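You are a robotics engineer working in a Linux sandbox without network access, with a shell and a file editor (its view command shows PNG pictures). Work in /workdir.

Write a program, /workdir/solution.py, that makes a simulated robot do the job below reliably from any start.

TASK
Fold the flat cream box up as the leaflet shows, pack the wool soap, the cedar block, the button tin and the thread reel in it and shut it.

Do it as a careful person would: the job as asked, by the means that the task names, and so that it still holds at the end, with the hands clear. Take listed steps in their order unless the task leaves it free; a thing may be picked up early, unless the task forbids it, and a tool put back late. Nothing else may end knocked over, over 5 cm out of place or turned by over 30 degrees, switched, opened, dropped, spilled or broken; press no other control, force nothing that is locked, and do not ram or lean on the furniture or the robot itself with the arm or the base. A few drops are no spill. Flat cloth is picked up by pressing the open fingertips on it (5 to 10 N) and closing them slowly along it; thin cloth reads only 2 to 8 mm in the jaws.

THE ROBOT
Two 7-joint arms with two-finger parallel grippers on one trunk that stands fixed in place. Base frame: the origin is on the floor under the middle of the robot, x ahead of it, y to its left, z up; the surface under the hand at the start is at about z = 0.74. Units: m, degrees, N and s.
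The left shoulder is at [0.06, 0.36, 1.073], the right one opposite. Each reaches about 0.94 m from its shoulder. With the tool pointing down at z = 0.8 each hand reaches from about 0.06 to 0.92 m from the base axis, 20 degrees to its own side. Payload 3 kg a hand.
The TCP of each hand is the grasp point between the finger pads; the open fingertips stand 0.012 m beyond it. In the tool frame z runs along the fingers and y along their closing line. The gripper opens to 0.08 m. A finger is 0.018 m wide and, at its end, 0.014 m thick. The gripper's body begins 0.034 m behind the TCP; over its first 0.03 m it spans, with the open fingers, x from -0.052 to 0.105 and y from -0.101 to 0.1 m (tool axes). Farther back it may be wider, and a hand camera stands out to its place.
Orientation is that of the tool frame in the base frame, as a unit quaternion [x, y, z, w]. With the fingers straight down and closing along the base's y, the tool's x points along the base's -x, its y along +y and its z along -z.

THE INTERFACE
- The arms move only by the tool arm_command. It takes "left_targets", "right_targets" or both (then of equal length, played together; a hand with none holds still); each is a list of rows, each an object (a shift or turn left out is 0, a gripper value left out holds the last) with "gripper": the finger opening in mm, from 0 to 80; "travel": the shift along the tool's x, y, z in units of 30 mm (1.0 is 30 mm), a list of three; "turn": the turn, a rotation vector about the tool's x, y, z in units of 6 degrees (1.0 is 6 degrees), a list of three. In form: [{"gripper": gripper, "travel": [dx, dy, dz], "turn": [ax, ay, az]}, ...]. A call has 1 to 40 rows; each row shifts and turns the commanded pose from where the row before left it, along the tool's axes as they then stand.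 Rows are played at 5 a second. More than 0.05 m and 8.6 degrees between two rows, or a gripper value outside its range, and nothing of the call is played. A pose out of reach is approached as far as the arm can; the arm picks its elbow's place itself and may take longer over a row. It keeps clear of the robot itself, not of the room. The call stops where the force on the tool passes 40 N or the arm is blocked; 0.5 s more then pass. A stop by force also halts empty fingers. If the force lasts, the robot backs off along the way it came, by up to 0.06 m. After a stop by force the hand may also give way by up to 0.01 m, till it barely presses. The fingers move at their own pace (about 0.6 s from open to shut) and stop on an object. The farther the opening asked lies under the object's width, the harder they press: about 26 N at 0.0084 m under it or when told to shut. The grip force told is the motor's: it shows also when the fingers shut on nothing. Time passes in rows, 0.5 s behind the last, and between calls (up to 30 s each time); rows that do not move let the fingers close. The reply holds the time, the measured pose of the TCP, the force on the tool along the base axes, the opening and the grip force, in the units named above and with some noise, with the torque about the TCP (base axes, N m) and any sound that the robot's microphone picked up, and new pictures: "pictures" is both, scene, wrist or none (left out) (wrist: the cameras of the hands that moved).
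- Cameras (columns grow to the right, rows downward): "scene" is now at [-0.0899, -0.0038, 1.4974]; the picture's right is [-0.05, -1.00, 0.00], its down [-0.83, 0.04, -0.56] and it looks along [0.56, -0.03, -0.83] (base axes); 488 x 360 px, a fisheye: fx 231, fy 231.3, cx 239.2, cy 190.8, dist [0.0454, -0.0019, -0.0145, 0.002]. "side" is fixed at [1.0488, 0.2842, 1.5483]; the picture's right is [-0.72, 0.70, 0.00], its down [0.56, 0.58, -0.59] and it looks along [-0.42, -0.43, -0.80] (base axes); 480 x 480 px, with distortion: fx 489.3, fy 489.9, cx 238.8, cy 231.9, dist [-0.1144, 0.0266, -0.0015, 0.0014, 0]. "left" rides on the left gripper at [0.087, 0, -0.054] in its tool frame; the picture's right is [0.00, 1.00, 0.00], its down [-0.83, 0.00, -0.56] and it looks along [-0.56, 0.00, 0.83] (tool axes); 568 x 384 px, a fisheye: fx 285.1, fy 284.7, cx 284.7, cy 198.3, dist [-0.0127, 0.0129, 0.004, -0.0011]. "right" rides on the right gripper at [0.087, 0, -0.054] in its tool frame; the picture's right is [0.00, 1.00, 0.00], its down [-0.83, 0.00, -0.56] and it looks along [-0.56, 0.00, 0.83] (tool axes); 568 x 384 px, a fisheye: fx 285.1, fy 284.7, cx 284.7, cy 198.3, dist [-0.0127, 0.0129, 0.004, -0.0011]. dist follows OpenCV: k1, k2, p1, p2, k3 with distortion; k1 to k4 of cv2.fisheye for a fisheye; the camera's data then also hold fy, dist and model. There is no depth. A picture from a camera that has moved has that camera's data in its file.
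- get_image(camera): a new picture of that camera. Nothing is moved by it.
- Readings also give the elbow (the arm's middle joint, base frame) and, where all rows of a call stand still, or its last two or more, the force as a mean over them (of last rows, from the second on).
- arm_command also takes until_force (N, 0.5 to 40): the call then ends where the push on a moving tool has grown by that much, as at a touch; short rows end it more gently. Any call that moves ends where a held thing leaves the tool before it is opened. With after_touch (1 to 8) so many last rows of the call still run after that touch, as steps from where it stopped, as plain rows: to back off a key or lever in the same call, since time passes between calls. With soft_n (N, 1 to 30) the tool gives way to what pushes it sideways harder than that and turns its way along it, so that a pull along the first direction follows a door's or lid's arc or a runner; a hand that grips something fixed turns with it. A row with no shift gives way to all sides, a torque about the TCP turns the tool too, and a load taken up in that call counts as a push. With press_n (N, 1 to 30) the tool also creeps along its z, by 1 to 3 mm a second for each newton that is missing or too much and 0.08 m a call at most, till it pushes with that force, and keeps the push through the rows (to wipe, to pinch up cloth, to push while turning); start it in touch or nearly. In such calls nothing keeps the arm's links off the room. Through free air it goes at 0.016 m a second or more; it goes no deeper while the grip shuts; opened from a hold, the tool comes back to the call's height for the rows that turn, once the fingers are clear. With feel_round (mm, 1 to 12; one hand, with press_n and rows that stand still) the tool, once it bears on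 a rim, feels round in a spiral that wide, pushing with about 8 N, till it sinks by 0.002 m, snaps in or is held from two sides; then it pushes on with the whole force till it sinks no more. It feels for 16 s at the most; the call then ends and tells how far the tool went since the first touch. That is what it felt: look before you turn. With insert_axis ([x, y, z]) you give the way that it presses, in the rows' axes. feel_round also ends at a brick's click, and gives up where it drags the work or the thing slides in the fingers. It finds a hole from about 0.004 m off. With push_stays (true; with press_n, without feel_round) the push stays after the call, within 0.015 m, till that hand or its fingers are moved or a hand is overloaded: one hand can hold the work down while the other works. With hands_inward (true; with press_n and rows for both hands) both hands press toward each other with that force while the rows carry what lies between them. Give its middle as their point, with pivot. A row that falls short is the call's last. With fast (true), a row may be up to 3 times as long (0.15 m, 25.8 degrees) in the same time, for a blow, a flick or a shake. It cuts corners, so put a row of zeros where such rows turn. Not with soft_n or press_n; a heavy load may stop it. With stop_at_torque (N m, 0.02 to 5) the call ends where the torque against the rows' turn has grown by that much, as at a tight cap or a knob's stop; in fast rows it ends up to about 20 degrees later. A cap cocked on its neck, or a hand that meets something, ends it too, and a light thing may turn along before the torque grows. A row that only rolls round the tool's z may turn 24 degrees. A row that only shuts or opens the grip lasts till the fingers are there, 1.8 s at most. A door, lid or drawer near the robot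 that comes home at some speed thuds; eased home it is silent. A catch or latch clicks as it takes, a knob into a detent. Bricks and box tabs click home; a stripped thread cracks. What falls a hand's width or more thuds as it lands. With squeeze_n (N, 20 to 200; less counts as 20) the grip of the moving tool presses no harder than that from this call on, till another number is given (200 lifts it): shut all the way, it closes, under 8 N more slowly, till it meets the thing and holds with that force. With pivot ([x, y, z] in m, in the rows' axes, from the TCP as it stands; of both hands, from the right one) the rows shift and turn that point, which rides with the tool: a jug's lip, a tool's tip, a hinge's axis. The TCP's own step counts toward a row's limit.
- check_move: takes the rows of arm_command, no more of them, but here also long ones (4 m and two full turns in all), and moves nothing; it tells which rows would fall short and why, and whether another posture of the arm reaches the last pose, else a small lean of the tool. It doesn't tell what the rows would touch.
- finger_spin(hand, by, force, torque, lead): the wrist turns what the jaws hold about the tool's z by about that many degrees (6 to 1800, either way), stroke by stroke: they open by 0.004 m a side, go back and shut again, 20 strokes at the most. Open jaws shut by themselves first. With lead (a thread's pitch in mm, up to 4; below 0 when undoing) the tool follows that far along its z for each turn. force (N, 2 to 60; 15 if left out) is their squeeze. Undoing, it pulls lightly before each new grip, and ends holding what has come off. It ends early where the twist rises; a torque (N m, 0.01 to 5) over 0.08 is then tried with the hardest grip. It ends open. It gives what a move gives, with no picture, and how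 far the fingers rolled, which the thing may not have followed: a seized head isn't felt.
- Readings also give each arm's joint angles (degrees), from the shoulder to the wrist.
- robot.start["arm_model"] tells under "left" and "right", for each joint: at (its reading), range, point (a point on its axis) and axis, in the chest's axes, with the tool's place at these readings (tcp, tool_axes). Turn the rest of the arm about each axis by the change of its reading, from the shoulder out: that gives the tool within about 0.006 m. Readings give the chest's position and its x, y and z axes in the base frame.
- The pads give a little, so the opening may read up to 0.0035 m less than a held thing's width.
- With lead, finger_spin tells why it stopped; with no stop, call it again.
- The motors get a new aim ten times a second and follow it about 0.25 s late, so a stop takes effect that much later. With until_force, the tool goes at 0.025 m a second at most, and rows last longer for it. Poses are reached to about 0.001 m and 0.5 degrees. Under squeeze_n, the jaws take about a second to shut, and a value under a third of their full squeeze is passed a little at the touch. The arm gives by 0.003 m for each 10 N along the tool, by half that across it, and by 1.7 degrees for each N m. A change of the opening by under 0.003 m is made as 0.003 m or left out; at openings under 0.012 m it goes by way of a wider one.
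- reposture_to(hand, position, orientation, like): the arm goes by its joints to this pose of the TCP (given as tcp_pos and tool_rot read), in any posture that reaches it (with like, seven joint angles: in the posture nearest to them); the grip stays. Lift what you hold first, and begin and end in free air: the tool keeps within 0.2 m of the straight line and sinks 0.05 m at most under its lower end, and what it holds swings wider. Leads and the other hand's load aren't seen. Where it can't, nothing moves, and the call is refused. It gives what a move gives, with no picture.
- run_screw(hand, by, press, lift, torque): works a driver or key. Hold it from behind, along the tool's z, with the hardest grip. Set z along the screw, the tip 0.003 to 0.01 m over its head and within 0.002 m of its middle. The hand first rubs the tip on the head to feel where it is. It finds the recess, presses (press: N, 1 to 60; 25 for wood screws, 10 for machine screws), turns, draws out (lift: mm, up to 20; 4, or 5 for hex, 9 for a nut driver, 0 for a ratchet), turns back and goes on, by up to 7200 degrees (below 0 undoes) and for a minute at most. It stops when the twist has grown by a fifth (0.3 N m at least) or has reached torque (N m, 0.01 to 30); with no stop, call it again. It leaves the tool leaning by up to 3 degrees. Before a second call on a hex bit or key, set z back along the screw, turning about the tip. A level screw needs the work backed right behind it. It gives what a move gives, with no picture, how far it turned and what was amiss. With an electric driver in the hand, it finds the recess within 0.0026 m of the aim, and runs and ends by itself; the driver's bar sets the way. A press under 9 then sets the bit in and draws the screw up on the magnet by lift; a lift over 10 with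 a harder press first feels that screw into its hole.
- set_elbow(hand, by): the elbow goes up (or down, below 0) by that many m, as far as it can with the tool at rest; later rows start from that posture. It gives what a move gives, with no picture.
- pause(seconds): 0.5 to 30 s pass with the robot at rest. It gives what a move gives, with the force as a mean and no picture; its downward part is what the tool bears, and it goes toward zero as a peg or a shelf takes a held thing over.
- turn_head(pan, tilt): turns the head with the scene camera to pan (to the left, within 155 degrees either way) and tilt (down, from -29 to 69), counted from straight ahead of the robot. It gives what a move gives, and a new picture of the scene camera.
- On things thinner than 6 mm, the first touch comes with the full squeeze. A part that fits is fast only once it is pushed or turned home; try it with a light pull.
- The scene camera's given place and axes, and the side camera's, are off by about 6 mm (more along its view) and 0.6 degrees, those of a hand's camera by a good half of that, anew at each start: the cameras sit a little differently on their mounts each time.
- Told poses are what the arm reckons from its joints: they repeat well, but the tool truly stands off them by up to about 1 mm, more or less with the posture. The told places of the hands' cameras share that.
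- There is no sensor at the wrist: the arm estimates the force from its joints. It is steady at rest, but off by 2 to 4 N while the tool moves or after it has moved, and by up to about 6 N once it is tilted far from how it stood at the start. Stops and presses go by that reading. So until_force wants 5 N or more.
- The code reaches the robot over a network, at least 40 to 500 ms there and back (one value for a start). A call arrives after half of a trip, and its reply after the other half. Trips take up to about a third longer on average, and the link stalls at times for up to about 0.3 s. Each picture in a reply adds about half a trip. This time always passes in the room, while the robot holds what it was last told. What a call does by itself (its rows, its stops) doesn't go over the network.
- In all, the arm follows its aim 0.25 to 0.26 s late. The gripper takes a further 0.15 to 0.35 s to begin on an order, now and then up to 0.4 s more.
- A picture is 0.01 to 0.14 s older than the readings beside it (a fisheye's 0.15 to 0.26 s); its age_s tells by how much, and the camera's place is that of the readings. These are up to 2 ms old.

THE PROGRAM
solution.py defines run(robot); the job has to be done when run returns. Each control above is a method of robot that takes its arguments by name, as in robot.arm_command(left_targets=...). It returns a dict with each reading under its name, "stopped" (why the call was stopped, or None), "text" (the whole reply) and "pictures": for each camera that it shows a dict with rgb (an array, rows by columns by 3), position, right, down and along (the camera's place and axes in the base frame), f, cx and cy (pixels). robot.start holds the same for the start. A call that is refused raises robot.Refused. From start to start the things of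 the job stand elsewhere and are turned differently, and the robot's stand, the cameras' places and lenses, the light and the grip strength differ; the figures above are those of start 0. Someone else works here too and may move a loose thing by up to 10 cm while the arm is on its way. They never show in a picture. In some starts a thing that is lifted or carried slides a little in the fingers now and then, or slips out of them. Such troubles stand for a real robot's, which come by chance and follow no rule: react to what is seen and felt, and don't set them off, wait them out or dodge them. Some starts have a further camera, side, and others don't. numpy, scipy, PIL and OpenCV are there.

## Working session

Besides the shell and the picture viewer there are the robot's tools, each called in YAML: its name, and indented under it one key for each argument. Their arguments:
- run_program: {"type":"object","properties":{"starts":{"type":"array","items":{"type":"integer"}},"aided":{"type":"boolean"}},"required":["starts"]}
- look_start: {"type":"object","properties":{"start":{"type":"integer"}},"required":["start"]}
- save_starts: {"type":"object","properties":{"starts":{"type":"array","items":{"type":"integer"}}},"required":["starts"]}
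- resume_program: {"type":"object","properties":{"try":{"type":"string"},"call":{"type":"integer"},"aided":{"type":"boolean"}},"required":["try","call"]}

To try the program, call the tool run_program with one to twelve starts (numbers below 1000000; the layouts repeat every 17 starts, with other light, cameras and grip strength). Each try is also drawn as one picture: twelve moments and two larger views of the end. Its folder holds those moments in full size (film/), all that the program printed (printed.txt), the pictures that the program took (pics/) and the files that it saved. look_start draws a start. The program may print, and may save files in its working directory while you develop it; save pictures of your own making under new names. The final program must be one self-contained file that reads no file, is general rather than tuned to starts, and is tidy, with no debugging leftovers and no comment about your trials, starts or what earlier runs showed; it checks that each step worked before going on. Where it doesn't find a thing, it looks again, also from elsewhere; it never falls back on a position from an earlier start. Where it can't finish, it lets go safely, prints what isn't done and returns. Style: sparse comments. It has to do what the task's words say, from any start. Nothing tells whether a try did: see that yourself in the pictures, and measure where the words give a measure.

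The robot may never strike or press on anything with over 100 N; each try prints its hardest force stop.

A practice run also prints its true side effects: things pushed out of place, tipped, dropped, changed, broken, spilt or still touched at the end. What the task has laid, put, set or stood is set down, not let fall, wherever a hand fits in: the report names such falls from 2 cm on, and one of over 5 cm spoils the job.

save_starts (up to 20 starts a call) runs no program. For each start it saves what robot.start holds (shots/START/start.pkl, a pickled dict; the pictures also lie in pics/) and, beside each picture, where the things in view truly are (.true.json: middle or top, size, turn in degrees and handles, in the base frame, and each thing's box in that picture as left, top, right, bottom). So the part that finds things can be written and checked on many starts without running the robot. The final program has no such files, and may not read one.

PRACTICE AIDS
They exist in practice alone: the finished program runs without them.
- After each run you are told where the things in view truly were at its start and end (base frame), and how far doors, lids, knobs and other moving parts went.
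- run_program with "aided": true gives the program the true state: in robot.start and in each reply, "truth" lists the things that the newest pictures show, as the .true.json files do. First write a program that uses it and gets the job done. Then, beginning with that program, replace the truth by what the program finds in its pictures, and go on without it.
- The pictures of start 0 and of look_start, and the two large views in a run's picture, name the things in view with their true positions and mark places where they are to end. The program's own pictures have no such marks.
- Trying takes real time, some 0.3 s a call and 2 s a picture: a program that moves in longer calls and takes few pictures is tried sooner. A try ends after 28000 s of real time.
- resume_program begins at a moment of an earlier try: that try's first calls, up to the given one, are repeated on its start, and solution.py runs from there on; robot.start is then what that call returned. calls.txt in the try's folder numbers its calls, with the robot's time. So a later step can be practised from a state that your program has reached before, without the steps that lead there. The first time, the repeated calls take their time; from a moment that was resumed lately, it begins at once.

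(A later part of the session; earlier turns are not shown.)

```bash
cd /workdir/new && cat p0*.py p1*.py p2*.py
```

```text
"""Folds the flat mailer box, packs four things into it and shuts it.

Lengths are in mm and angles in degrees. A pose is (position, rotation matrix).
The box frame lies under the middle of the box's floor, with y toward the lid.
"""
import collections
import contextlib
import functools
import itertools
import re

import cv2
import numpy as np
from scipy.optimize import differential_evolution
from scipy.spatial.transform import Rotation

X, Y, Z = np.eye(3)
HANDS = ('left', 'right')
OUTWARD = {'left': Y, 'right': -Y}


class Failed(Exception):
    """A step did not work; it may be tried again."""


class OutOfReach(Failed):
    pass


class Lost(Exception):
    """A thing is nowhere to be seen, so the job cannot be finished."""


@contextlib.contextmanager
def supposing(owner, **values):
    before = {name: getattr(owner, name) for name in values}
    vars(owner).update(values)
    try:
        yield
    finally:
        vars(owner).update(before)


def vec(*parts):
    return np.array(parts, float)


def unit(v):
    return np.asarray(v, float) / np.linalg.norm(v)


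def cs(deg):
    return vec(np.cos(np.radians(deg)), np.sin(np.radians(deg)))


def wrap(deg, period=360):
    return (deg + period / 2) % period - period / 2


def rot(axis, deg):
    return cv2.Rodrigues(unit(axis) * np.radians(deg))[0]


def lean(toward, deg):
    return rot(np.cross(Z, toward), deg)


def upright(camera):
    """Tool axes with the fingers down and the hand's camera on the given side."""
    return np.column_stack([unit(camera), np.cross(-Z, unit(camera)), -Z])


def up(pose, height):
    return pose[0] + height * Z, pose[1]


def line(a, b, step, swing=8):
    """Poses from a to b, at most step mm and swing degrees apart; b may bring an opening."""
    turn = Rotation.from_matrix(a[1].T @ b[1]).as_rotvec()
    n = max(1, int(np.ceil(max(np.linalg.norm(b[0] - a[0]) / step, np.degrees(np.linalg.norm(turn)) / swing))))
    return [(a[0] + (b[0] - a[0]) * k / n, a[1] @ cv2.Rodrigues(turn * k / n)[0]) + (tuple(b[2:]) if k == 1 else ())
            for k in range(1, n + 1)]


# ---------------------------------------------------------------- arms

TIP = 12.0
FINGER = 12.8
UPPER_ARM, FOREARM, BALL = 327, 393, 20
JOINT_STIFFNESS = vec(4500, 4500, 3500, 3500, 2000, 2000, 2000)
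CAMERA_PLACE = vec(87, 0, -54)
SHOULDER = {h: vec(60, 0, 1073) + 360 * OUTWARD[h] for h in HANDS}
ELBOW_ROOM = {'left': 110, 'right': 12}  # beyond the shoulder; on the right are the leaflet and a wall


def hand_blocks(opening):
    """The hand as blocks in its tool frame: (block, axis, low or high)."""
    a = opening / 2
    return vec((-9, 9, a, a + 12, -6, 12), (-10.5, 10.5, a + 4, a + 26, -34, -6),
               (-9, 9, -a - 12, -a, -6, 12), (-10.5, 10.5, -a - 26, -a - 4, -34, -6),
               (-21, 21, -100, 100, -55, -34), (-31, 31, -104, 104, -100, -55), (-52, -28, -17, 17, -83, -45),
               (-42, 42, -42, 42, -290, -107), (-30, 30, -95, 95, -160, -107),
               (25, 75, -6, 6, -95, -68), (66, 109, -17, 17, -92, -50)).reshape(-1, 3, 2)


def hand_points(opening, finger_step=12):
    grids = [np.meshgrid(*[np.linspace(lo, hi, max(2, int((hi - lo) / (finger_step if k < 4 else 12)) + 1)) for lo, hi in block])
             for k, block in enumerate(hand_blocks(opening))]
    return np.vstack([np.stack(grid, -1).reshape(-1, 3) for grid in grids])


def hand_gap(a, b):
    """Distance between two hands, each given as (position, rotation, opening)."""
    gaps = []
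    for one, other in ((a, b), (b, a)):
        points = (hand_points(one[2]) @ one[1].T + one[0] - other[0]) @ other[1]
        blocks = hand_blocks(other[2])
        d = np.maximum(blocks[None, :, :, 0] - points[:, None], points[:, None] - blocks[None, :, :, 1])
        gaps.append((np.linalg.norm(np.maximum(d, 0), axis=2) + np.minimum(d.max(2), 0)).min())
    return min(gaps)


def wrist_of(h, pose):
    """The top of the hand's axis, and the wrist joint beside it."""
    along = pose[1][:, 2]
    top = pose[0] - 207 * along
    arm = SHOULDER[h] - top
    return top, top + 88 * unit(arm - arm @ along * along)


def forearm_balls(h, pose):
    """Centres of balls that line the underside of the wrist, the forearm and the raised elbow."""
    top, wrist = wrist_of(h, pose)
    span, back = np.linalg.norm(SHOULDER[h] - wrist), unit(SHOULDER[h] - wrist)
    inward, along = unit(np.cross(Z, back)) * OUTWARD[h][1], (FOREARM ** 2 - UPPER_ARM ** 2 + span ** 2) / (2 * span)
    elbow = wrist + along * back + np.sqrt(max(FOREARM ** 2 - along ** 2, 0)) * Z
    forearm = [wrist + s * (back + 0.25 * Z) for s in range(-25, 130, 25)]
    return ([middle + aside * inward - 40 * Z for aside in range(-65, 66, 26) for middle in [top] + forearm]
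            + [middle + 103 * inward - 30 * Z for middle in forearm[:5]] + [elbow - 100 * inward - 67 * Z])


def leeway(poses):
    """How much room the arms have at these poses: short of their reach, and clear of each other."""
    wrists = {h: wrist_of(h, pose) for h, pose in poses.items()}
    room = []
    for h, (top, wrist) in wrists.items():
        room.append(712 - np.linalg.norm(SHOULDER[h] - wrist))
        for other in set(poses) - {h}:
            arm, apart = (SHOULDER[h] - top)[:2], (wrists[other][0] - top)[:2]
            room.append(np.linalg.norm(apart - np.clip(apart @ arm / (arm @ arm), 0, 1) * arm) - 160)
    return min(room)


def stretch(places):
    """The level distance from the nearer shoulder."""
    return np.minimum(*[np.linalg.norm((places - SHOULDER[h])[..., :2], axis=-1) for h in HANDS])


def bearing(h, R):
    """How far the hand is turned from having its camera outward, away from the robot being negative."""
    camera = R[:, 0]
    return np.degrees(np.arctan2(-camera[0], OUTWARD[h] @ camera))


class Arms:
    """Plays paths of base-frame poses and keeps track of what was commanded."""

    def __init__(self, robot):
        self.robot = robot
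        self.reply, self.clicks = robot.start, 0
        self.model = robot.start['arm_model']
        self.aim = {h: self.pose(h) for h in HANDS}

    def pose(self, h):
        return (1000 * vec(*self.reply[h + '_tcp_pos']), Rotation.from_quat(self.reply[h + '_tool_rot']).as_matrix())

    def opening(self, h):
        return 1000 * self.reply[h + '_opening']

    def force(self, h):
        return vec(*self.reply[h + '_force'])

    def elbow(self, h):
        return 1000 * vec(*self.reply[h + '_elbow']) - SHOULDER[h]

    def lag(self, h):
        return self.pose(h)[0] - self.aim[h][0]

    def rows(self, h, poses):
        (p, R), rows = self.aim[h], []
        for q, Q, *opening in poses:
            rows.append({'travel': (R.T @ (q - p) / 30).tolist(),
                         'turn': (np.degrees(Rotation.from_matrix(R.T @ Q).as_rotvec()) / 6).tolist()})
            if opening:
                rows[-1]['gripper'] = float(np.clip(opening[0], 0, 80))
            p, R = q, Q
        return rows

    def path(self, h, way, step=40, start=None):
        """Rows through the way's poses; wide turns go round by the side that the wrist allows."""
        poses, a = [], start or self.aim[h]
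        for b in way:
            turns = bearing(h, a[1]), bearing(h, b[1])
            if np.ptp(turns) > 150:
                middle = (a[0] + b[0]) / 2, upright(rot(Z, np.mean(turns) * OUTWARD[h][1]) @ OUTWARD[h])
                poses += line(a, middle, step)
                a = middle
            poses += line(a, b, step)
            a = b
        return poses

    def paired(self, paths):
        """The paths at one length, and that length, provided that the hands keep clear of each other."""
        n = max(map(len, paths.values()))
        paths = {h: poses + [poses[-1][:2]] * (n - len(poses)) for h, poses in paths.items()}
        opening = {h: self.opening(h) for h in HANDS}
        for i in range(n):
            now = {h: paths[h][i] if h in paths else self.pose(h) for h in HANDS}
            opening.update({h: now[h][2] for h in HANDS if len(now[h]) > 2})
            if (n - 1 - i) % 2 == 0 and np.linalg.norm(now['left'][0] - now['right'][0]) < 260:
                if hand_gap(*[now[h][:2] + (opening[h],) for h in HANDS]) < -1:
                    raise Failed('the hands would meet')
        return paths, n

    def play(self, paths, carrying=False, **options):
        """Plays both hands' rows together; tells whether it ended at a touch."""
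        (paths, n), done = self.paired(paths), 0
        while done < n:
            part = {h: poses[done:done + 40] for h, poses in paths.items()}
            self.reply = self.robot.arm_command(**{h + '_targets': self.rows(h, part[h]) for h in part}, **options)
            self.clicks += self.reply['text'].count('click')
            stop = self.reply['stopped']
            if not stop and 'out of reach' not in self.reply['text']:
                self.aim.update({h: part[h][-1][:2] for h in part})
                done += 40
                continue
            self.aim.update({h: self.pose(h) for h in (HANDS if stop else part)})
            if not stop:
                raise OutOfReach('a pose is out of reach')
            if 'until_force' in options:
                return True
            row = re.search(r'row (\d+)', stop)
            if carrying or not row or 'held thing' not in stop:
                raise Failed(stop)
            done += int(row.group(1))
            if done < n:
                rest = {h: line(self.aim[h], poses[done], 10) + poses[done + 1:] for h, poses in paths.items()}
                return self.play(rest, **options)
        return False

    def go(self, h, *way, step=40, grip=None, **options):
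        poses = self.path(h, way, step)
        if grip is not None:
            poses[0] = poses[0][:2] + (grip,)
        return self.play({h: poses}, **options)

    def both(self, ways, step=40, **options):
        return self.play({h: self.path(h, way, step) for h, way in ways.items()}, **options)

    def glide(self, ways, step=40):
        """Goes through free air in short legs, and between them raises an elbow that has swung out too far."""
        paths, n = self.paired({h: self.path(h, way, step) for h, way in ways.items()})
        leaning = max(np.linalg.norm(poses[-1][1][:, 2] - self.aim[h][1][:, 2]) for h, poses in paths.items())
        for leg in np.array_split(range(n), min(n, int(max(n / 5, np.degrees(leaning) / 8)) + 1)):
            with contextlib.suppress(OutOfReach) if leg[-1] < n - 1 else contextlib.nullcontext():
                self.both({h: [poses[k] for k in leg] for h, poses in paths.items()}, 1.1 * step)
            for h in paths:
                if self.elbow(h) @ OUTWARD[h] > ELBOW_ROOM[h] or h == 'right' and self.elbow(h)[2] < 110:
                    self.reply = self.robot.set_elbow(hand=h, by=0.05)
        self.aim.update({h: (self.pose(h)[0], self.aim[h][1]) for h in paths})  # drops what adds up over many rows

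    def wait(self, seconds):
        self.reply = self.robot.pause(seconds=seconds)

    def jacobian(self, h):
        model, R, t, axes, points = self.model[h], np.eye(3), np.zeros(3), [], []
        for axis, point, turn in zip(model['axis'], model['point'], vec(*self.reply[h + '_joint angles']) - model['at']):
            axes.append(R @ axis)
            points.append(R @ point + t)
            S = rot(axes[-1], turn)
            R, t = S @ R, S @ (t - points[-1]) + points[-1]
        tcp = R @ model['tcp'] + t
        return np.array([np.r_[np.cross(a, tcp - p), a] for a, p in zip(axes, points)]).T

    def spread_elbows(self):
        """Sets the elbows a little outward, which turns the bulky wrists away from each other."""
        for h, out in OUTWARD.items():
            along, elbow, J = unit(wrist_of(h, self.pose(h))[1] - SHOULDER[h]), self.elbow(h), self.jacobian(h)
            aside, idle = unit(np.cross(Z, along)) * out[1], np.linalg.svd(J)[2][-1]
            shift = np.clip(ELBOW_ROOM[h] - 40 - elbow @ (out - aside), 0, 55) - elbow @ aside
            if abs(shift) > 22:
                rate = np.radians(np.cross(J[3:, :3] @ idle[:3], elbow)) @ aside
                like = self.reply[h + '_joint angles'] + idle * np.clip(shift / rate, -50, 50)
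                with contextlib.suppress(self.robot.Refused):
                    self.reply = self.robot.reposture_to(hand=h, position=(self.aim[h][0] / 1000).tolist(), like=like.tolist(),
                                                         orientation=Rotation.from_matrix(self.aim[h][1]).as_quat().tolist())

    def loaded(self, h, pose, force):
        """The pose to command so that the tool stands at pose while force acts on it."""
        (p, R), J = pose[:2], self.jacobian(h)
        give = J @ (J[:3].T @ force / JOINT_STIFFNESS)
        flex = R @ (vec(0.15, 0.15, 0.3) * (R.T @ force))
        return (p - 1000 * give[:3] - flex, cv2.Rodrigues(-give[3:])[0] @ R) + tuple(pose[2:])


# ---------------------------------------------------------------- the box

CARD = 3.0
SIDE_X, SIDE_HEIGHT, EAR_Y = 81.4, 38.1, 63.2
FRONT_Y, FRONT_HEIGHT, RIM_WIDTH, INNER_HEIGHT = -66.6, 38.9, 6.9, 37.1
BACK_Y, BACK_HEIGHT, LID_LENGTH, FLAP_HEIGHT = 66.6, 39.0, 122.9, 30.7
WING_X, WING_HEIGHT = 76.9, 30.1
LID_Y = BACK_Y + BACK_HEIGHT
FLAP_Y = LID_Y + LID_LENGTH
RIM_Y = FRONT_Y - FRONT_HEIGHT
INNER_Y = RIM_Y - RIM_WIDTH
SIDES = {1: 'right', -1: 'left'}
TRAY = {'front wall': 89.3, 'rim': 82, 'inner wall': 97, 'right front ear': 89.5, 'left front ear': 89.5}


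class Panel:
    """A convex piece of the flat blank, hinged to its parent at a distance along out."""

    def __init__(self, name, parent, out, distance, outline):
        self.name, self.parent, self.out = name, parent, out
        self.hinge, self.axis = distance * out + CARD / 2 * Z, np.cross(out, Z)
        corners = np.c_[np.array(outline, float), np.zeros(len(outline))]
        self.corners = corners if np.cross(corners[1] - corners[0], corners[2] - corners[1])[2] > 0 else corners[::-1]
        self.edges = list(zip(self.corners, np.roll(self.corners, -1, 0)))
        self.normals = np.array([unit(np.cross(b - a, Z)) for a, b in self.edges] + [Z, -Z])
        self.limits = np.r_[(self.normals[:-2] * self.corners).sum(1), CARD, 0]

    def joins(self, point):
        return abs((point - self.hinge) @ self.out) < 0.01 and (self.normals @ point < self.limits + 1).all()


def make_panels():
    def whole(*half):
        return list(half) + [(-x, y) for x, y in half[::-1]]

    panels = [Panel('floor', None, Y, 0, whole((SIDE_X, FRONT_Y), (SIDE_X, BACK_Y))),
              Panel('front wall', 'floor', -Y, -FRONT_Y, whole((82.3, FRONT_Y), (82.3, RIM_Y))),
              Panel('rim', 'front wall', -Y, -RIM_Y, whole((78.3, RIM_Y), (78.3, INNER_Y))),
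              Panel('inner wall', 'rim', -Y, -INNER_Y, whole((78.3, INNER_Y), (75, INNER_Y - INNER_HEIGHT))),
              Panel('back wall', 'floor', Y, BACK_Y, whole((81, BACK_Y), (81, LID_Y))),
              Panel('lid', 'back wall', Y, LID_Y, whole((WING_X, LID_Y), (WING_X, FLAP_Y))),
              Panel('flap', 'lid', Y, FLAP_Y, whole((71.7, FLAP_Y), (60, FLAP_Y + FLAP_HEIGHT)))]
    top, tip, edge = SIDE_X + SIDE_HEIGHT, WING_X + WING_HEIGHT, INNER_Y - INNER_HEIGHT
    for s, side in SIDES.items():
        panels.append(Panel(side + ' tab', 'inner wall', -Y, -edge,
                            vec((26.5, edge), (28.5, edge - 3), (60, edge - 3), (62, edge)) * (s, 1)))
        panels.append(Panel(side + ' side', 'floor', s * X, SIDE_X,
                            vec((SIDE_X, -EAR_Y), (top, -EAR_Y), (top, EAR_Y), (SIDE_X, EAR_Y)) * (s, 1)))
        for e, end, y in ((1, ' back', 110.7), (-1, ' front', 113.8)):
            panels.append(Panel(side + end + ' ear', side + ' side', e * Y, EAR_Y,
                                vec((84, EAR_Y), (117.5, EAR_Y), (117.5, y - 20), (107.5, y), (84, y)) * (s, e)))
        panels.append(Panel(side + ' wing', 'lid', s * X, WING_X,
                            vec((WING_X, 112), (90, 117.5), (100, 129.5), (tip, 146), (tip, 210.5), (WING_X, 222)) * (s, 1)))
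    return panels


PANELS = make_panels()
NAMES = [panel.name for panel in PANELS]


def edge_samples():
    """Rows of point, direction out of the panel, face normal, panel number, and whether it is a crease."""
    rows = []
    for k, panel in enumerate(PANELS[1:], 1):
        for (a, b), out in zip(panel.edges, panel.normals):
            crease = panel.joins((a + b) / 2)
            n = int(np.linalg.norm(b - a) / 5)
            for t in (np.arange(n) + 1) / (n + 1):
                point = a + t * (b - a)
                if any(child.parent == panel.name and child.joins(point) for child in PANELS):
                    continue
                rows.append(np.r_[point + 1.4 * crease * out, out, -Z, k, crease])
                if not crease:
                    rows.append(np.r_[point + CARD * Z, out, Z, k, 0])
    return np.array(rows)


def carries(parent, name):
    return name is not None and (name == parent or carries(parent, PANELS[NAMES.index(name)].parent))


EDGES = edge_samples()
EDGE_PANEL = EDGES[:, 9].astype(int)
CARRIED = {name: np.array([carries(name, other) for other in NAMES]) for name in NAMES}


class Box:
    """Where the box stands and how far each crease is folded."""

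    def __init__(self, origin, yaw, angles=None):
        self.origin, self.yaw = vec(*origin), yaw
        self.angles = dict(angles or dict.fromkeys(NAMES[1:], 0.0))

    def but(self, shift=0, turn=0, angles=()):
        return Box(self.origin + shift, self.yaw + turn, {**self.angles, **dict(angles)})

    @property
    def axes(self):
        return rot(Z, self.yaw)

    def world(self, points):
        return self.origin + np.asarray(points, float) @ self.axes.T

    def local(self, points):
        return (points - self.origin) @ self.axes

    def pose(self, point, R, tool_point=TIP * Z):
        """The tool's pose with a point of it at a place, all given in the box frame."""
        return self.world(point - R @ tool_point), self.axes @ R

    def frames(self):
        frames = {'floor': (self.axes, self.origin)}
        for panel in PANELS[1:]:
            (R, t), S = frames[panel.parent], rot(panel.axis, self.angles[panel.name])
            frames[panel.name] = R @ S, t + R @ (panel.hinge - S @ panel.hinge)
        return [frames[name] for name in NAMES]

    def corners(self):
        return [panel.corners @ R.T + t for panel, (R, t) in zip(PANELS, self.frames())]

    def solids(self):
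        return [(panel.normals @ R.T, panel.limits + panel.normals @ R.T @ t - 0.6)
                for panel, (R, t) in zip(PANELS, self.frames())]

    def edges(self):
        R, t = (np.array(part)[EDGE_PANEL] for part in zip(*self.frames()))
        point, out, face = (np.einsum('nij,nj->ni', R, EDGES[:, k:k + 3]) for k in (0, 3, 6))
        return point + t, out, face
```

```bash
cd /workdir/new && cat p5*.py p8*.py
```

```text
# ---------------------------------------------------------------- looking

CAMERAS = ('scene',) + HANDS
PLACE_DOUBT = {'x': 20, 'y': 20, 'yaw': 6}
MOUNT_DOUBT = {(camera, k): doubt * (1.7 if camera == 'scene' else 1)
               for camera in CAMERAS for k, doubt in enumerate((4, 4, 6, 0.4, 0.4, 0.4))}
CAMERA_AXIS = vec(-0.5631, 0, 0.8264)
IDLE = {h: (vec(600, 0, 1100) + 350 * OUTWARD[h], upright(OUTWARD[h])) for h in HANDS}
WIDE_FIT = (8, 6, 5, 4, 3, 2, 1.5, 1, 1)


class Bench:
    """What is known of the table and of all that is on it, and the looks that keep it up to date."""

    may_brush_lid = False

    def __init__(self, robot):
        self.robot, self.arms = robot, Arms(robot)
        self.fixes = {camera: np.zeros(6) for camera in CAMERAS}
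        self.woods = {camera: np.zeros(3) for camera in CAMERAS}
        self.things = make_things()
        self.box, self.table, self.focus = Box((620, -20, 740), 180), None, None

    @property
    def front(self):
        """The hand on the side of the box's front wall."""
        return 'left' if self.box.axes[1, 1] < 0 else 'right'

    @property
    def back(self):
        return HANDS[self.front == 'left']

    def side(self, h):
        return -Y if h == self.front else Y

    def solids(self, but=None):
        return [thing.solid() for thing in self.things if thing.place is not None and thing is not but]

    def pictures(self, cameras):
        hands = [self.arms.pose(h) + (self.arms.opening(h),) for h in HANDS]
        return [View(camera, self.robot.get_image(camera=camera)['pictures'][camera], hands,
                     self.fixes[camera], self.woods[camera]) for camera in cameras]

    def ceiling(self):
        return max(self.box.origin[2] + 150, max(corners[:, 2].max() for corners in self.box.corners()) + 50)

    def fly(self, goals):
        """Takes the open hands up clear of the work, over, and down to their goals; round by the sides if need be."""
        def rises():
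            return {h: max(ceiling - arms.aim[h][0][2], 0) for h in HANDS}

        arms, ceiling = self.arms, self.ceiling()
        ways = {h: [up(goal, max(ceiling - goal[0][2], 0)) + (80,), goal, goal] for h, goal in goals.items()}
        try:
            if max(rises().values()) > 1:
                arms.both({h: [up(arms.aim[h], rise)] for h, rise in rises().items()}, step=25)
            arms.glide(ways)
        except Failed:
            with contextlib.suppress(Failed):
                arms.both({h: [up(arms.aim[h], max(rises().values()))] for h in HANDS}, step=15)
            with contextlib.suppress(Failed):
                arms.glide({h: [IDLE[h]] for h in HANDS}, step=25)
            arms.glide(ways)

    def overview(self, attempt=0):
        x, y, z = ((590, 230, 1090), (530, 290, 1060), (680, 170, 1050))[attempt % 3]
        self.fly({h: (vec(x, 0, z) + y * OUTWARD[h], upright(OUTWARD[h])) for h in HANDS})
        self.arms.spread_elbows()
        self.robot.turn_head(pan=-3, tilt=52)
        return self.pictures(CAMERAS)

    def find_box(self):
        for attempt in range(3):
            views = self.overview(attempt)
            for guess in box_guesses(views[0], self.box, range(0, 360, 3)):
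                for view in views[1:]:
                    box = fit_box([view], box_guesses(view, guess, [guess.yaw], 40)[0], PLACE_DOUBT, WIDE_FIT)
                    if agreement([view], box) > 0.55:
                        self.box = box
                        return views
        raise Failed('the box is not to be seen')

    def find_thing(self, thing, views):
        near = np.linalg.norm(GRID[..., :2] - self.box.origin[:2], axis=2) < 520
        for attempt in range(3):
            place, yaw, quality = thing.search(self.overview(attempt) if attempt else views, self.box.origin[2], near)
            if quality > thing.sure:
                thing.place, thing.yaw = place, yaw
                return
        raise Failed('the %s is not to be seen' % thing.name)

    def inspect(self, thing):
        """Finds a thing that has been moved or has fallen, however it has come to lie."""
        near, thing.tip = thing.place * (1, 1, 0) + self.box.origin * Z, None
        close = self.look(40)
        solids = self.solids(thing) + self.box.solids()
        for attempt in range(4):
            views = close + self.overview(attempt)
            guess = thing.search(views, near[2], self.table.top, solids) if attempt else thing.fit(views, near, 110, solids)
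            place, yaw, tip, quality = thing.fit_tipped(views, guess[0], solids)
            if quality > thing.sure:
                thing.place, thing.yaw = (place, yaw) if tip else thing.fit(views, place, 6, solids)[:2]
                thing.tip = tip
                return
        raise Lost('the %s is not to be seen' % thing.name)

    def notice_moves(self, views, things):
        """Those of the things that the views show somewhere else than before, found anew."""
        moved = []
        for thing in things:
            place, _, quality = thing.fit(views, thing.place, 110, self.solids(thing) + self.box.solids())
            if not thing.tip and quality > thing.sure and np.linalg.norm(place - thing.place) > 24:
                self.inspect(thing)
                moved.append(thing)
        return moved

    def survey(self):
        for _ in range(3):
            for camera in CAMERAS:
                self.fixes[camera][:], self.woods[camera][:] = 0, 0
            views = self.find_box()
            for view in views:
                view.fix[:3] = view.told @ (self.box.origin - box_guesses(view, self.box, [self.box.yaw], 40)[0].origin)
            self.box = fit_box(views, self.box, {**PLACE_DOUBT, **MOUNT_DOUBT}, WIDE_FIT)
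            for view in views:
                view.wood[:] = wood_tone(view, self.box)
            covered = distance_from(paint(self.box.corners())) < 10
            for thing in self.things:
                self.find_thing(thing, views)
                covered |= np.linalg.norm(GRID[..., :2] - thing.place[:2], axis=2) < thing.radius + 22
            self.table = Table(views[0], self.box, covered)
            if self.calibrate(views):
                return
        raise Failed('the views of the blank do not agree')

    def calibrate(self, views):
        """Finds how the cameras sit on their mounts from views of the blank; tells whether these agree."""
        middle = self.box.world(55 * Y)
        for turn, tilt, distance in ((90, -22, 250), (-90, 0, 260), (-90, -22, 230), (0, 14, 240), (0, -8, 280)):
            goals = {}
            for h, out in OUTWARD.items():
                camera = rot(Z, turn * out[1]) @ out
                R = lean(camera, tilt) @ upright(camera)
                p = middle + (125 if turn else 70) * out - R @ (distance * CAMERA_AXIS + CAMERA_PLACE)
                goals[h] = p + out * max(0, 135 - 3 * min(tilt, 0) * (turn == 0) - (p - middle) @ out), R
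            if leeway(goals) > 0 and min(self.clearance(h, [goals[h]], 80) for h in HANDS) > 15:
                self.fly(goals)
                views = views + self.pictures(HANDS)
        self.box = fit_box(views, self.box, {'z': 1.5, **PLACE_DOUBT, **MOUNT_DOUBT}, WIDE_FIT, self.solids())
        return min(agreement([view], self.box, self.solids()) for view in views) > 0.45

    def look(self, focus=0, creases=()):
        """Looks at the box from both ends, and measures where it is and how far the creases are folded."""
        def guesses():
            for shift in (0, -7, 7):
                yield self.box.but(shift * self.box.axes[:, 1])
            yield from scan_place(views, self.box, self.solids())

        for least in (0.55, 0.42):
            middle = focus * Y + max(185, self.ceiling() - self.box.origin[2] + 10) * Z
            self.fly({h: self.box.pose(middle + 100 * self.side(h), upright(self.side(h)), 0 * Z) for h in HANDS})
            self.arms.spread_elbows()
            views, best, box = self.pictures(HANDS), 0, None
            for guess in guesses():
                fit = self.measure(views, guess, dict(creases))
                best, box = max((best, box), (agreement(views, fit, self.solids()), fit), key=lambda pair: pair[0])
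                if best > 0.66:
                    break
            if best > least:
                self.box, self.focus = box, focus
                return views
            self.box = next(scan_place(self.overview(), self.box, self.solids()))
        raise Failed('the box does not look as it should')

    def measure(self, views, box, creases):
        solids = self.solids()
        for name, (low, high) in creases.items():
            box = scan_crease(views, box, name, np.arange(low, high + 1, 3.0), solids)
        box = fit_box(views, box, PLACE_DOUBT, (8, 6, 4, 3, 2), solids)
        for name, (low, high) in creases.items():
            box = scan_crease(views, box, name, np.arange(low, high + 1, 3.0), solids)
        return fit_box(views, box, {**PLACE_DOUBT, **dict.fromkeys(creases, 5)}, (2.5, 2, 1.5, 1, 1), solids)

    def gap(self, points, but=None):
        """The least gap from the points to the leaflet, the things and the raised parts of the box."""
        raised = [solid for solid, corners in zip(self.box.solids(), self.box.corners())
                  if corners[:, 2].max() > self.box.origin[2] + 8]
        return min(self.table.leaflet_gap(points).min(), gap_to(raised + self.solids(but), points))

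    def clearance(self, h, poses, opening, but=None):
        hand = hand_points(opening, 3.5 if len(poses) == 1 else 12)
        arm = np.vstack([forearm_balls(h, pose) for pose in poses])
        return min(self.gap(np.vstack([hand @ pose[1].T + pose[0] for pose in poses]), but),
                   (self.table.leaflet_gap(arm).min() if self.may_brush_lid else self.gap(arm, but)) - BALL)


def ease_off(bench, let_go=False):
    """Takes the weight off the fingers before the hands go anywhere."""
    arms = bench.arms
    with contextlib.suppress(Failed, bench.robot.Refused):
        if let_go:
            arms.both({h: [arms.aim[h] + (arms.opening(h) + 16,)] for h in HANDS})
        arms.both({h: [(arms.pose(h)[0] + 4 * Z, arms.aim[h][1])] for h in HANDS})


def attempt(bench, what, action, *arguments):
    try:
        action(*arguments)
        ease_off(bench)
    except Failed as trouble:
        print('%s: %s' % (what, trouble))
        ease_off(bench, let_go=True)




# ---------------------------------------------------------------- packing and shutting

def lid_point(back, lid, along_lid, flap=None, along_flap=0):
    """(y, z) of a point on the outer face of the lid, or of its flap."""
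    point = vec(BACK_Y, CARD / 2) + 39.8 * cs(back) + along_lid * cs(back + lid)
    if flap is None:
        return point + CARD / 2 * cs(back + lid - 90)
    return point + along_flap * cs(back + lid + flap) + CARD / 2 * cs(back + lid + flap - 90)


class Lid:
    """The back hand works the lid while the front hand holds the box down by its rim."""

    OPENING, TILT = 60, 30
    OVER = ((5, 105), (15, 100), (25, 95), (35, 88), (45, 80), (54, 74))

    def __init__(self, bench):
        self.bench, self.arms, self.box = bench, bench.arms, bench.box
        self.hand, self.holder = bench.back, bench.front
        self.R = upright(toward_robot(self.box))
        self.rim = self.box.pose(vec(0, -66.5, 42), lean(-Y, 40) @ upright(-Y), vec(8.5, 0, TIP))

    def hold(self):
        come_down(self.bench, self.holder, self.rim, 70)
        self.arms.go(self.holder, self.arms.loaded(self.holder, self.rim, 20 * Z), step=4)
        if self.arms.force(self.holder)[2] < 11:
            raise Failed('the rim is not under the fingers')

    def on_flap(self, angle, out=0, height=14):
        tilt = np.interp(angle, [0, 25, 90], [15, 12, -32])
        point = vec(BACK_Y, CARD / 2) + 161.5 * cs(angle) + height * cs(90 - tilt) + out * cs(-tilt)
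        return self.box.pose(vec(0, *point), lean(Y, tilt) @ self.R)

    def raise_back(self):
        """Swings the lid up by its flap and holds it there till the back wall's crease has set."""
        arms, h, start = self.arms, self.hand, max(self.box.angles['back wall'], 0)
        self.hold()
        come_down(self.bench, h, self.on_flap(start, 6, 24), 44)
        arms.go(h, self.on_flap(start, 6, 16), self.on_flap(start) + (24,), self.on_flap(start) + (0,), step=12)
        arms.go(h, *map(self.on_flap, np.linspace(start, 80, 20)))
        arms.wait(15)
        arms.go(h, *map(self.on_flap, np.linspace(76, 50, 7)))
        arms.go(h, self.on_flap(50), grip=50)
        arms.go(h, self.on_flap(50, 0, 70), step=15)

    def behind(self, point, opening, inner=False):
        """The back hand with the outer or inner edge of its forward fingertip at (y, z)."""
        corner = outer_corner(self.R, -Y, opening - 2 * FINGER * inner)
        return self.box.pose(vec(0, *point), lean(Y, self.TILT) @ self.R, corner) + (opening,)

    def astride(self, lid, back=68):
        """One finger holds the back wall upright, and the other bears on the lid."""
        inner = 90 - lid <= self.TILT
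        y = back - (self.OPENING + FINGER * (not inner)) * cs(self.TILT)[0]
        c, s = cs(90 - lid)
        return self.behind((y, 41.3 + (CARD / 2 + (BACK_Y - y) * s) / c), self.OPENING, inner)

    def before(self, point, tilt=26):
        return self.box.pose(vec(0, *point), lean(-Y, tilt) @ upright(-Y), vec(-8.5, 0, TIP))

    def tuck(self, lid, flap, along, ahead):
        return self.before(lid_point(90, lid, 121, flap, along) + (ahead, 0))

    def bring_over(self):
        arms, h, back, lid = self.arms, self.hand, self.box.angles['back wall'], self.box.angles['lid']
        self.hold()
        if lid < 60:
            arms.glide({h: [up(self.behind(lid_point(back, lid, 215), 0), 30), self.behind(lid_point(back - 7, lid, 175), 0)]})
            along = np.interp(lid, *zip(*self.OVER))
            arms.go(h, *[self.behind(lid_point(angle, lid, along), 0) for angle in np.linspace(back - 7, 85, 6)], step=20)
            arms.go(h, *[self.behind(lid_point(90, max(angle, lid), min(along, radius)), self.OPENING)
                         for angle, radius in self.OVER], step=12)
        else:
            come_down(self.bench, h, self.astride(lid - 4, 76), self.OPENING)
        arms.go(h, self.astride(max(lid, 58), 71), self.astride(max(lid, 63), 70), step=5)
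        if arms.force(self.holder)[2] < 11:
            raise Failed('the box slid from under the fingers')

    def tuck_in(self):
        """The front hand keeps the flap bent while the lid comes down, till its tip is inside the box."""
        arms, h, holder = self.arms, self.hand, self.holder
        start = max(60, self.box.angles['lid'] - 3)
        along = np.interp(start, [60, 77, 80], [18, 14, 11])
        arms.go(holder, up(self.rim, 2), self.before((-85, 58), 40), self.before((-90, 220 - 2 * start), 28), step=12)
        arms.go(holder, *[self.tuck(start, flap, along, ahead)
                          for flap, ahead in ((40, 0), (55, 0), (70, 0), (85, 1), (95, 2), (100, 3.5))], step=6)
        for lid, lead, along in ((65, 2.5, 17), (70, 3, 16), (74, 3.5, 15), (77, 4, 14), (80, 4.5, 11)):
            if lid > start:
                arms.play({h: line(arms.aim[h], self.astride(lid + lead), 1.5),
                           holder: line(arms.aim[holder], self.tuck(lid, 100, along, 4), 3)})
        arms.go(holder, self.before((-60, 54)), self.before((-85, 62), 30), step=4)

    def press(self):
        arms, h = self.arms, self.hand
        arms.go(h, self.astride(88), self.astride(93), step=2)
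        arms.wait(10)
        arms.go(h, self.astride(90, 71), self.astride(80, 74), step=2)
        arms.go(h, up(arms.aim[h], 80), step=8)


def raise_back_wall(bench):
    persist(bench, 'raising the back wall', 40, {'back wall': (0, 93), 'flap': (36, 60)},
            lambda angles: angles['back wall'] > 30, lambda count: Lid(bench).raise_back(), 4)


def wall_gap(box, points):
    x, y, _ = box.local(points).T
    return min(80 - np.abs(x).max(), y.min() + 58, 67 - y.max())


def is_packed(box, thing):
    return thing.body()[:, 2].max() < 37 and wall_gap(box, thing.body() + thing.place) > -3


def unpacked(bench):
    return [thing for thing in bench.things if not is_packed(bench.box, thing)]


def is_astray(box, thing):
    askew = abs(wrap(thing.yaw - box.yaw, 180)) * (not thing.round)
    return thing.tip or askew > 15 or np.linalg.norm(box.local(thing.place) - thing.slot) > 10


def free_slots(bench, thing):
    """Its own place in the box, or the nearest ones that no other thing takes up."""
    box, shape = bench.box, thing.skin()[0] @ bench.box.axes.T
    shifts = sorted(itertools.product(range(-84, 85, 7), range(-70, 71, 7), [0]), key=np.linalg.norm)
    places = [box.world(thing.slot + shift) for shift in shifts]
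    return [place for place in places
            if wall_gap(box, shape + place) > 9 and gap_to(bench.solids(thing), shape + place) > 3][:12]


def plan_packing(bench, thing):
    x, y, _ = bench.box.axes.T
    cameras = {bench.front: [-y], bench.back: []} if thing.round else dict.fromkeys(HANDS, (x, -x))
    slots = free_slots(bench, thing)
    crowded = any(is_packed(bench.box, other) and is_astray(bench.box, other) for other in bench.things if other is not thing)
    return None if thing.tip else plan_carry(bench, thing, slots if crowded else slots[:1], cameras)


def can_pack(bench, thing, x, y, z, yaw):
    """Whether the thing could be packed from there, with the back wall raised."""
    back = bench.box.angles['back wall']
    with supposing(bench, box=bench.box.but(angles={'back wall': back if back > 20 else 36})):
        with supposing(thing, place=vec(x, y, z), yaw=yaw, tip=None):
            return bool(plan_packing(bench, thing))


def bring_near(bench, thing):
    box = bench.box
    beside = box.world((np.sign(box.local(thing.place)[0]) * 150, -70, 0))
    blocked = distance_from(paint(box.corners() + [zone(box, 125, -100, 270)]))
    thing.stations.append(thing.place)
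    for station in thing.stations:
        blocked[np.linalg.norm(GRID[..., :2] - station[:2], axis=2) < 25] = 0
    set_aside(bench, thing, blocked, beside, functools.lru_cache(None)(functools.partial(can_pack, bench, thing)))


def fetch(bench):
    """While the lid still lies flat, brings near what it will be in the way of."""
    for thing in bench.things:
        for _ in range(6):
            if len(thing.stations) > 1 and stretch(thing.place) < 790 or can_pack(bench, thing, *thing.place, thing.yaw):
                break
            attempt(bench, 'fetching the ' + thing.name, bring_near, bench, thing)
    bench.look(40)


def pack_thing(bench, thing):
    with supposing(bench, may_brush_lid=len(thing.stations) > 3):
        plan = plan_packing(bench, thing)
        if plan:
            carry(bench, thing, *plan)
        else:
            bring_near(bench, thing)


def next_thing(bench, left):
    """The round things go in last, since the fingers need their room to set the others down."""
    due = sorted((thing for thing in left if thing.round == left[0].round), key=lambda thing: len(thing.stations) // 3)
    return next((thing for thing in due if plan_packing(bench, thing)), due[0])


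def pack(bench):
    tidied = []
    for _ in range(24):
        left = unpacked(bench)
        if not left:
            return
        strays = [thing for thing in bench.things if thing not in left and is_astray(bench.box, thing) and tidied.count(thing) < 2]
        tidied += strays[:1]
        first = strays[0] if strays else next_thing(bench, left)
        attempt(bench, 'packing the ' + first.name, pack_thing, bench, first)
        views = bench.look(40, {'back wall': (21, 54)})
        bench.notice_moves(views, unpacked(bench))
        for thing in bench.things:
            if is_packed(bench.box, thing) and not thing.tip:
                sight(bench, thing, views, 30)
    raise Failed('the %s is not in the box' % left[0].name)


def shut(bench):
    def action(count):
        lid = Lid(bench)
        lid.bring_over()
        if bench.box.angles['back wall'] + bench.box.angles['lid'] < 171:
            lid.tuck_in()
        lid.press()

    persist(bench, 'shutting the lid', 40, {'back wall': (0, 93), 'lid': (0, 96)},
            lambda angles: angles['back wall'] > 82 and angles['back wall'] + angles['lid'] > 177, action, 4)


# ---------------------------------------------------------------- the job

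STEPS = (('finding the box and the things', Bench.survey), ('laying the blank out', arrange),
         ('the side walls', fold_sides), ('the ears', fold_ears), ('the front wall', fold_front),
         ("the lid's wings", fold_wings), ("the lid's flap", fold_flap), ('fetching the things', fetch),
         ('the back wall', raise_back_wall), ('packing', pack), ('shutting the lid', shut))


def run(robot):
    bench = Bench(robot)
    for done, (_, step) in enumerate(STEPS):
        try:
            step(bench)
        except (Failed, Lost, robot.Refused) as trouble:
            print('Stopped: %s. Not done: %s.' % (trouble, ', '.join(name for name, _ in STEPS[done:])))
            ease_off(bench, let_go=True)
            break
    try:
        bench.fly(IDLE)
    except (Failed, robot.Refused) as trouble:
        print('The hands could not be drawn back: %s' % trouble)
```

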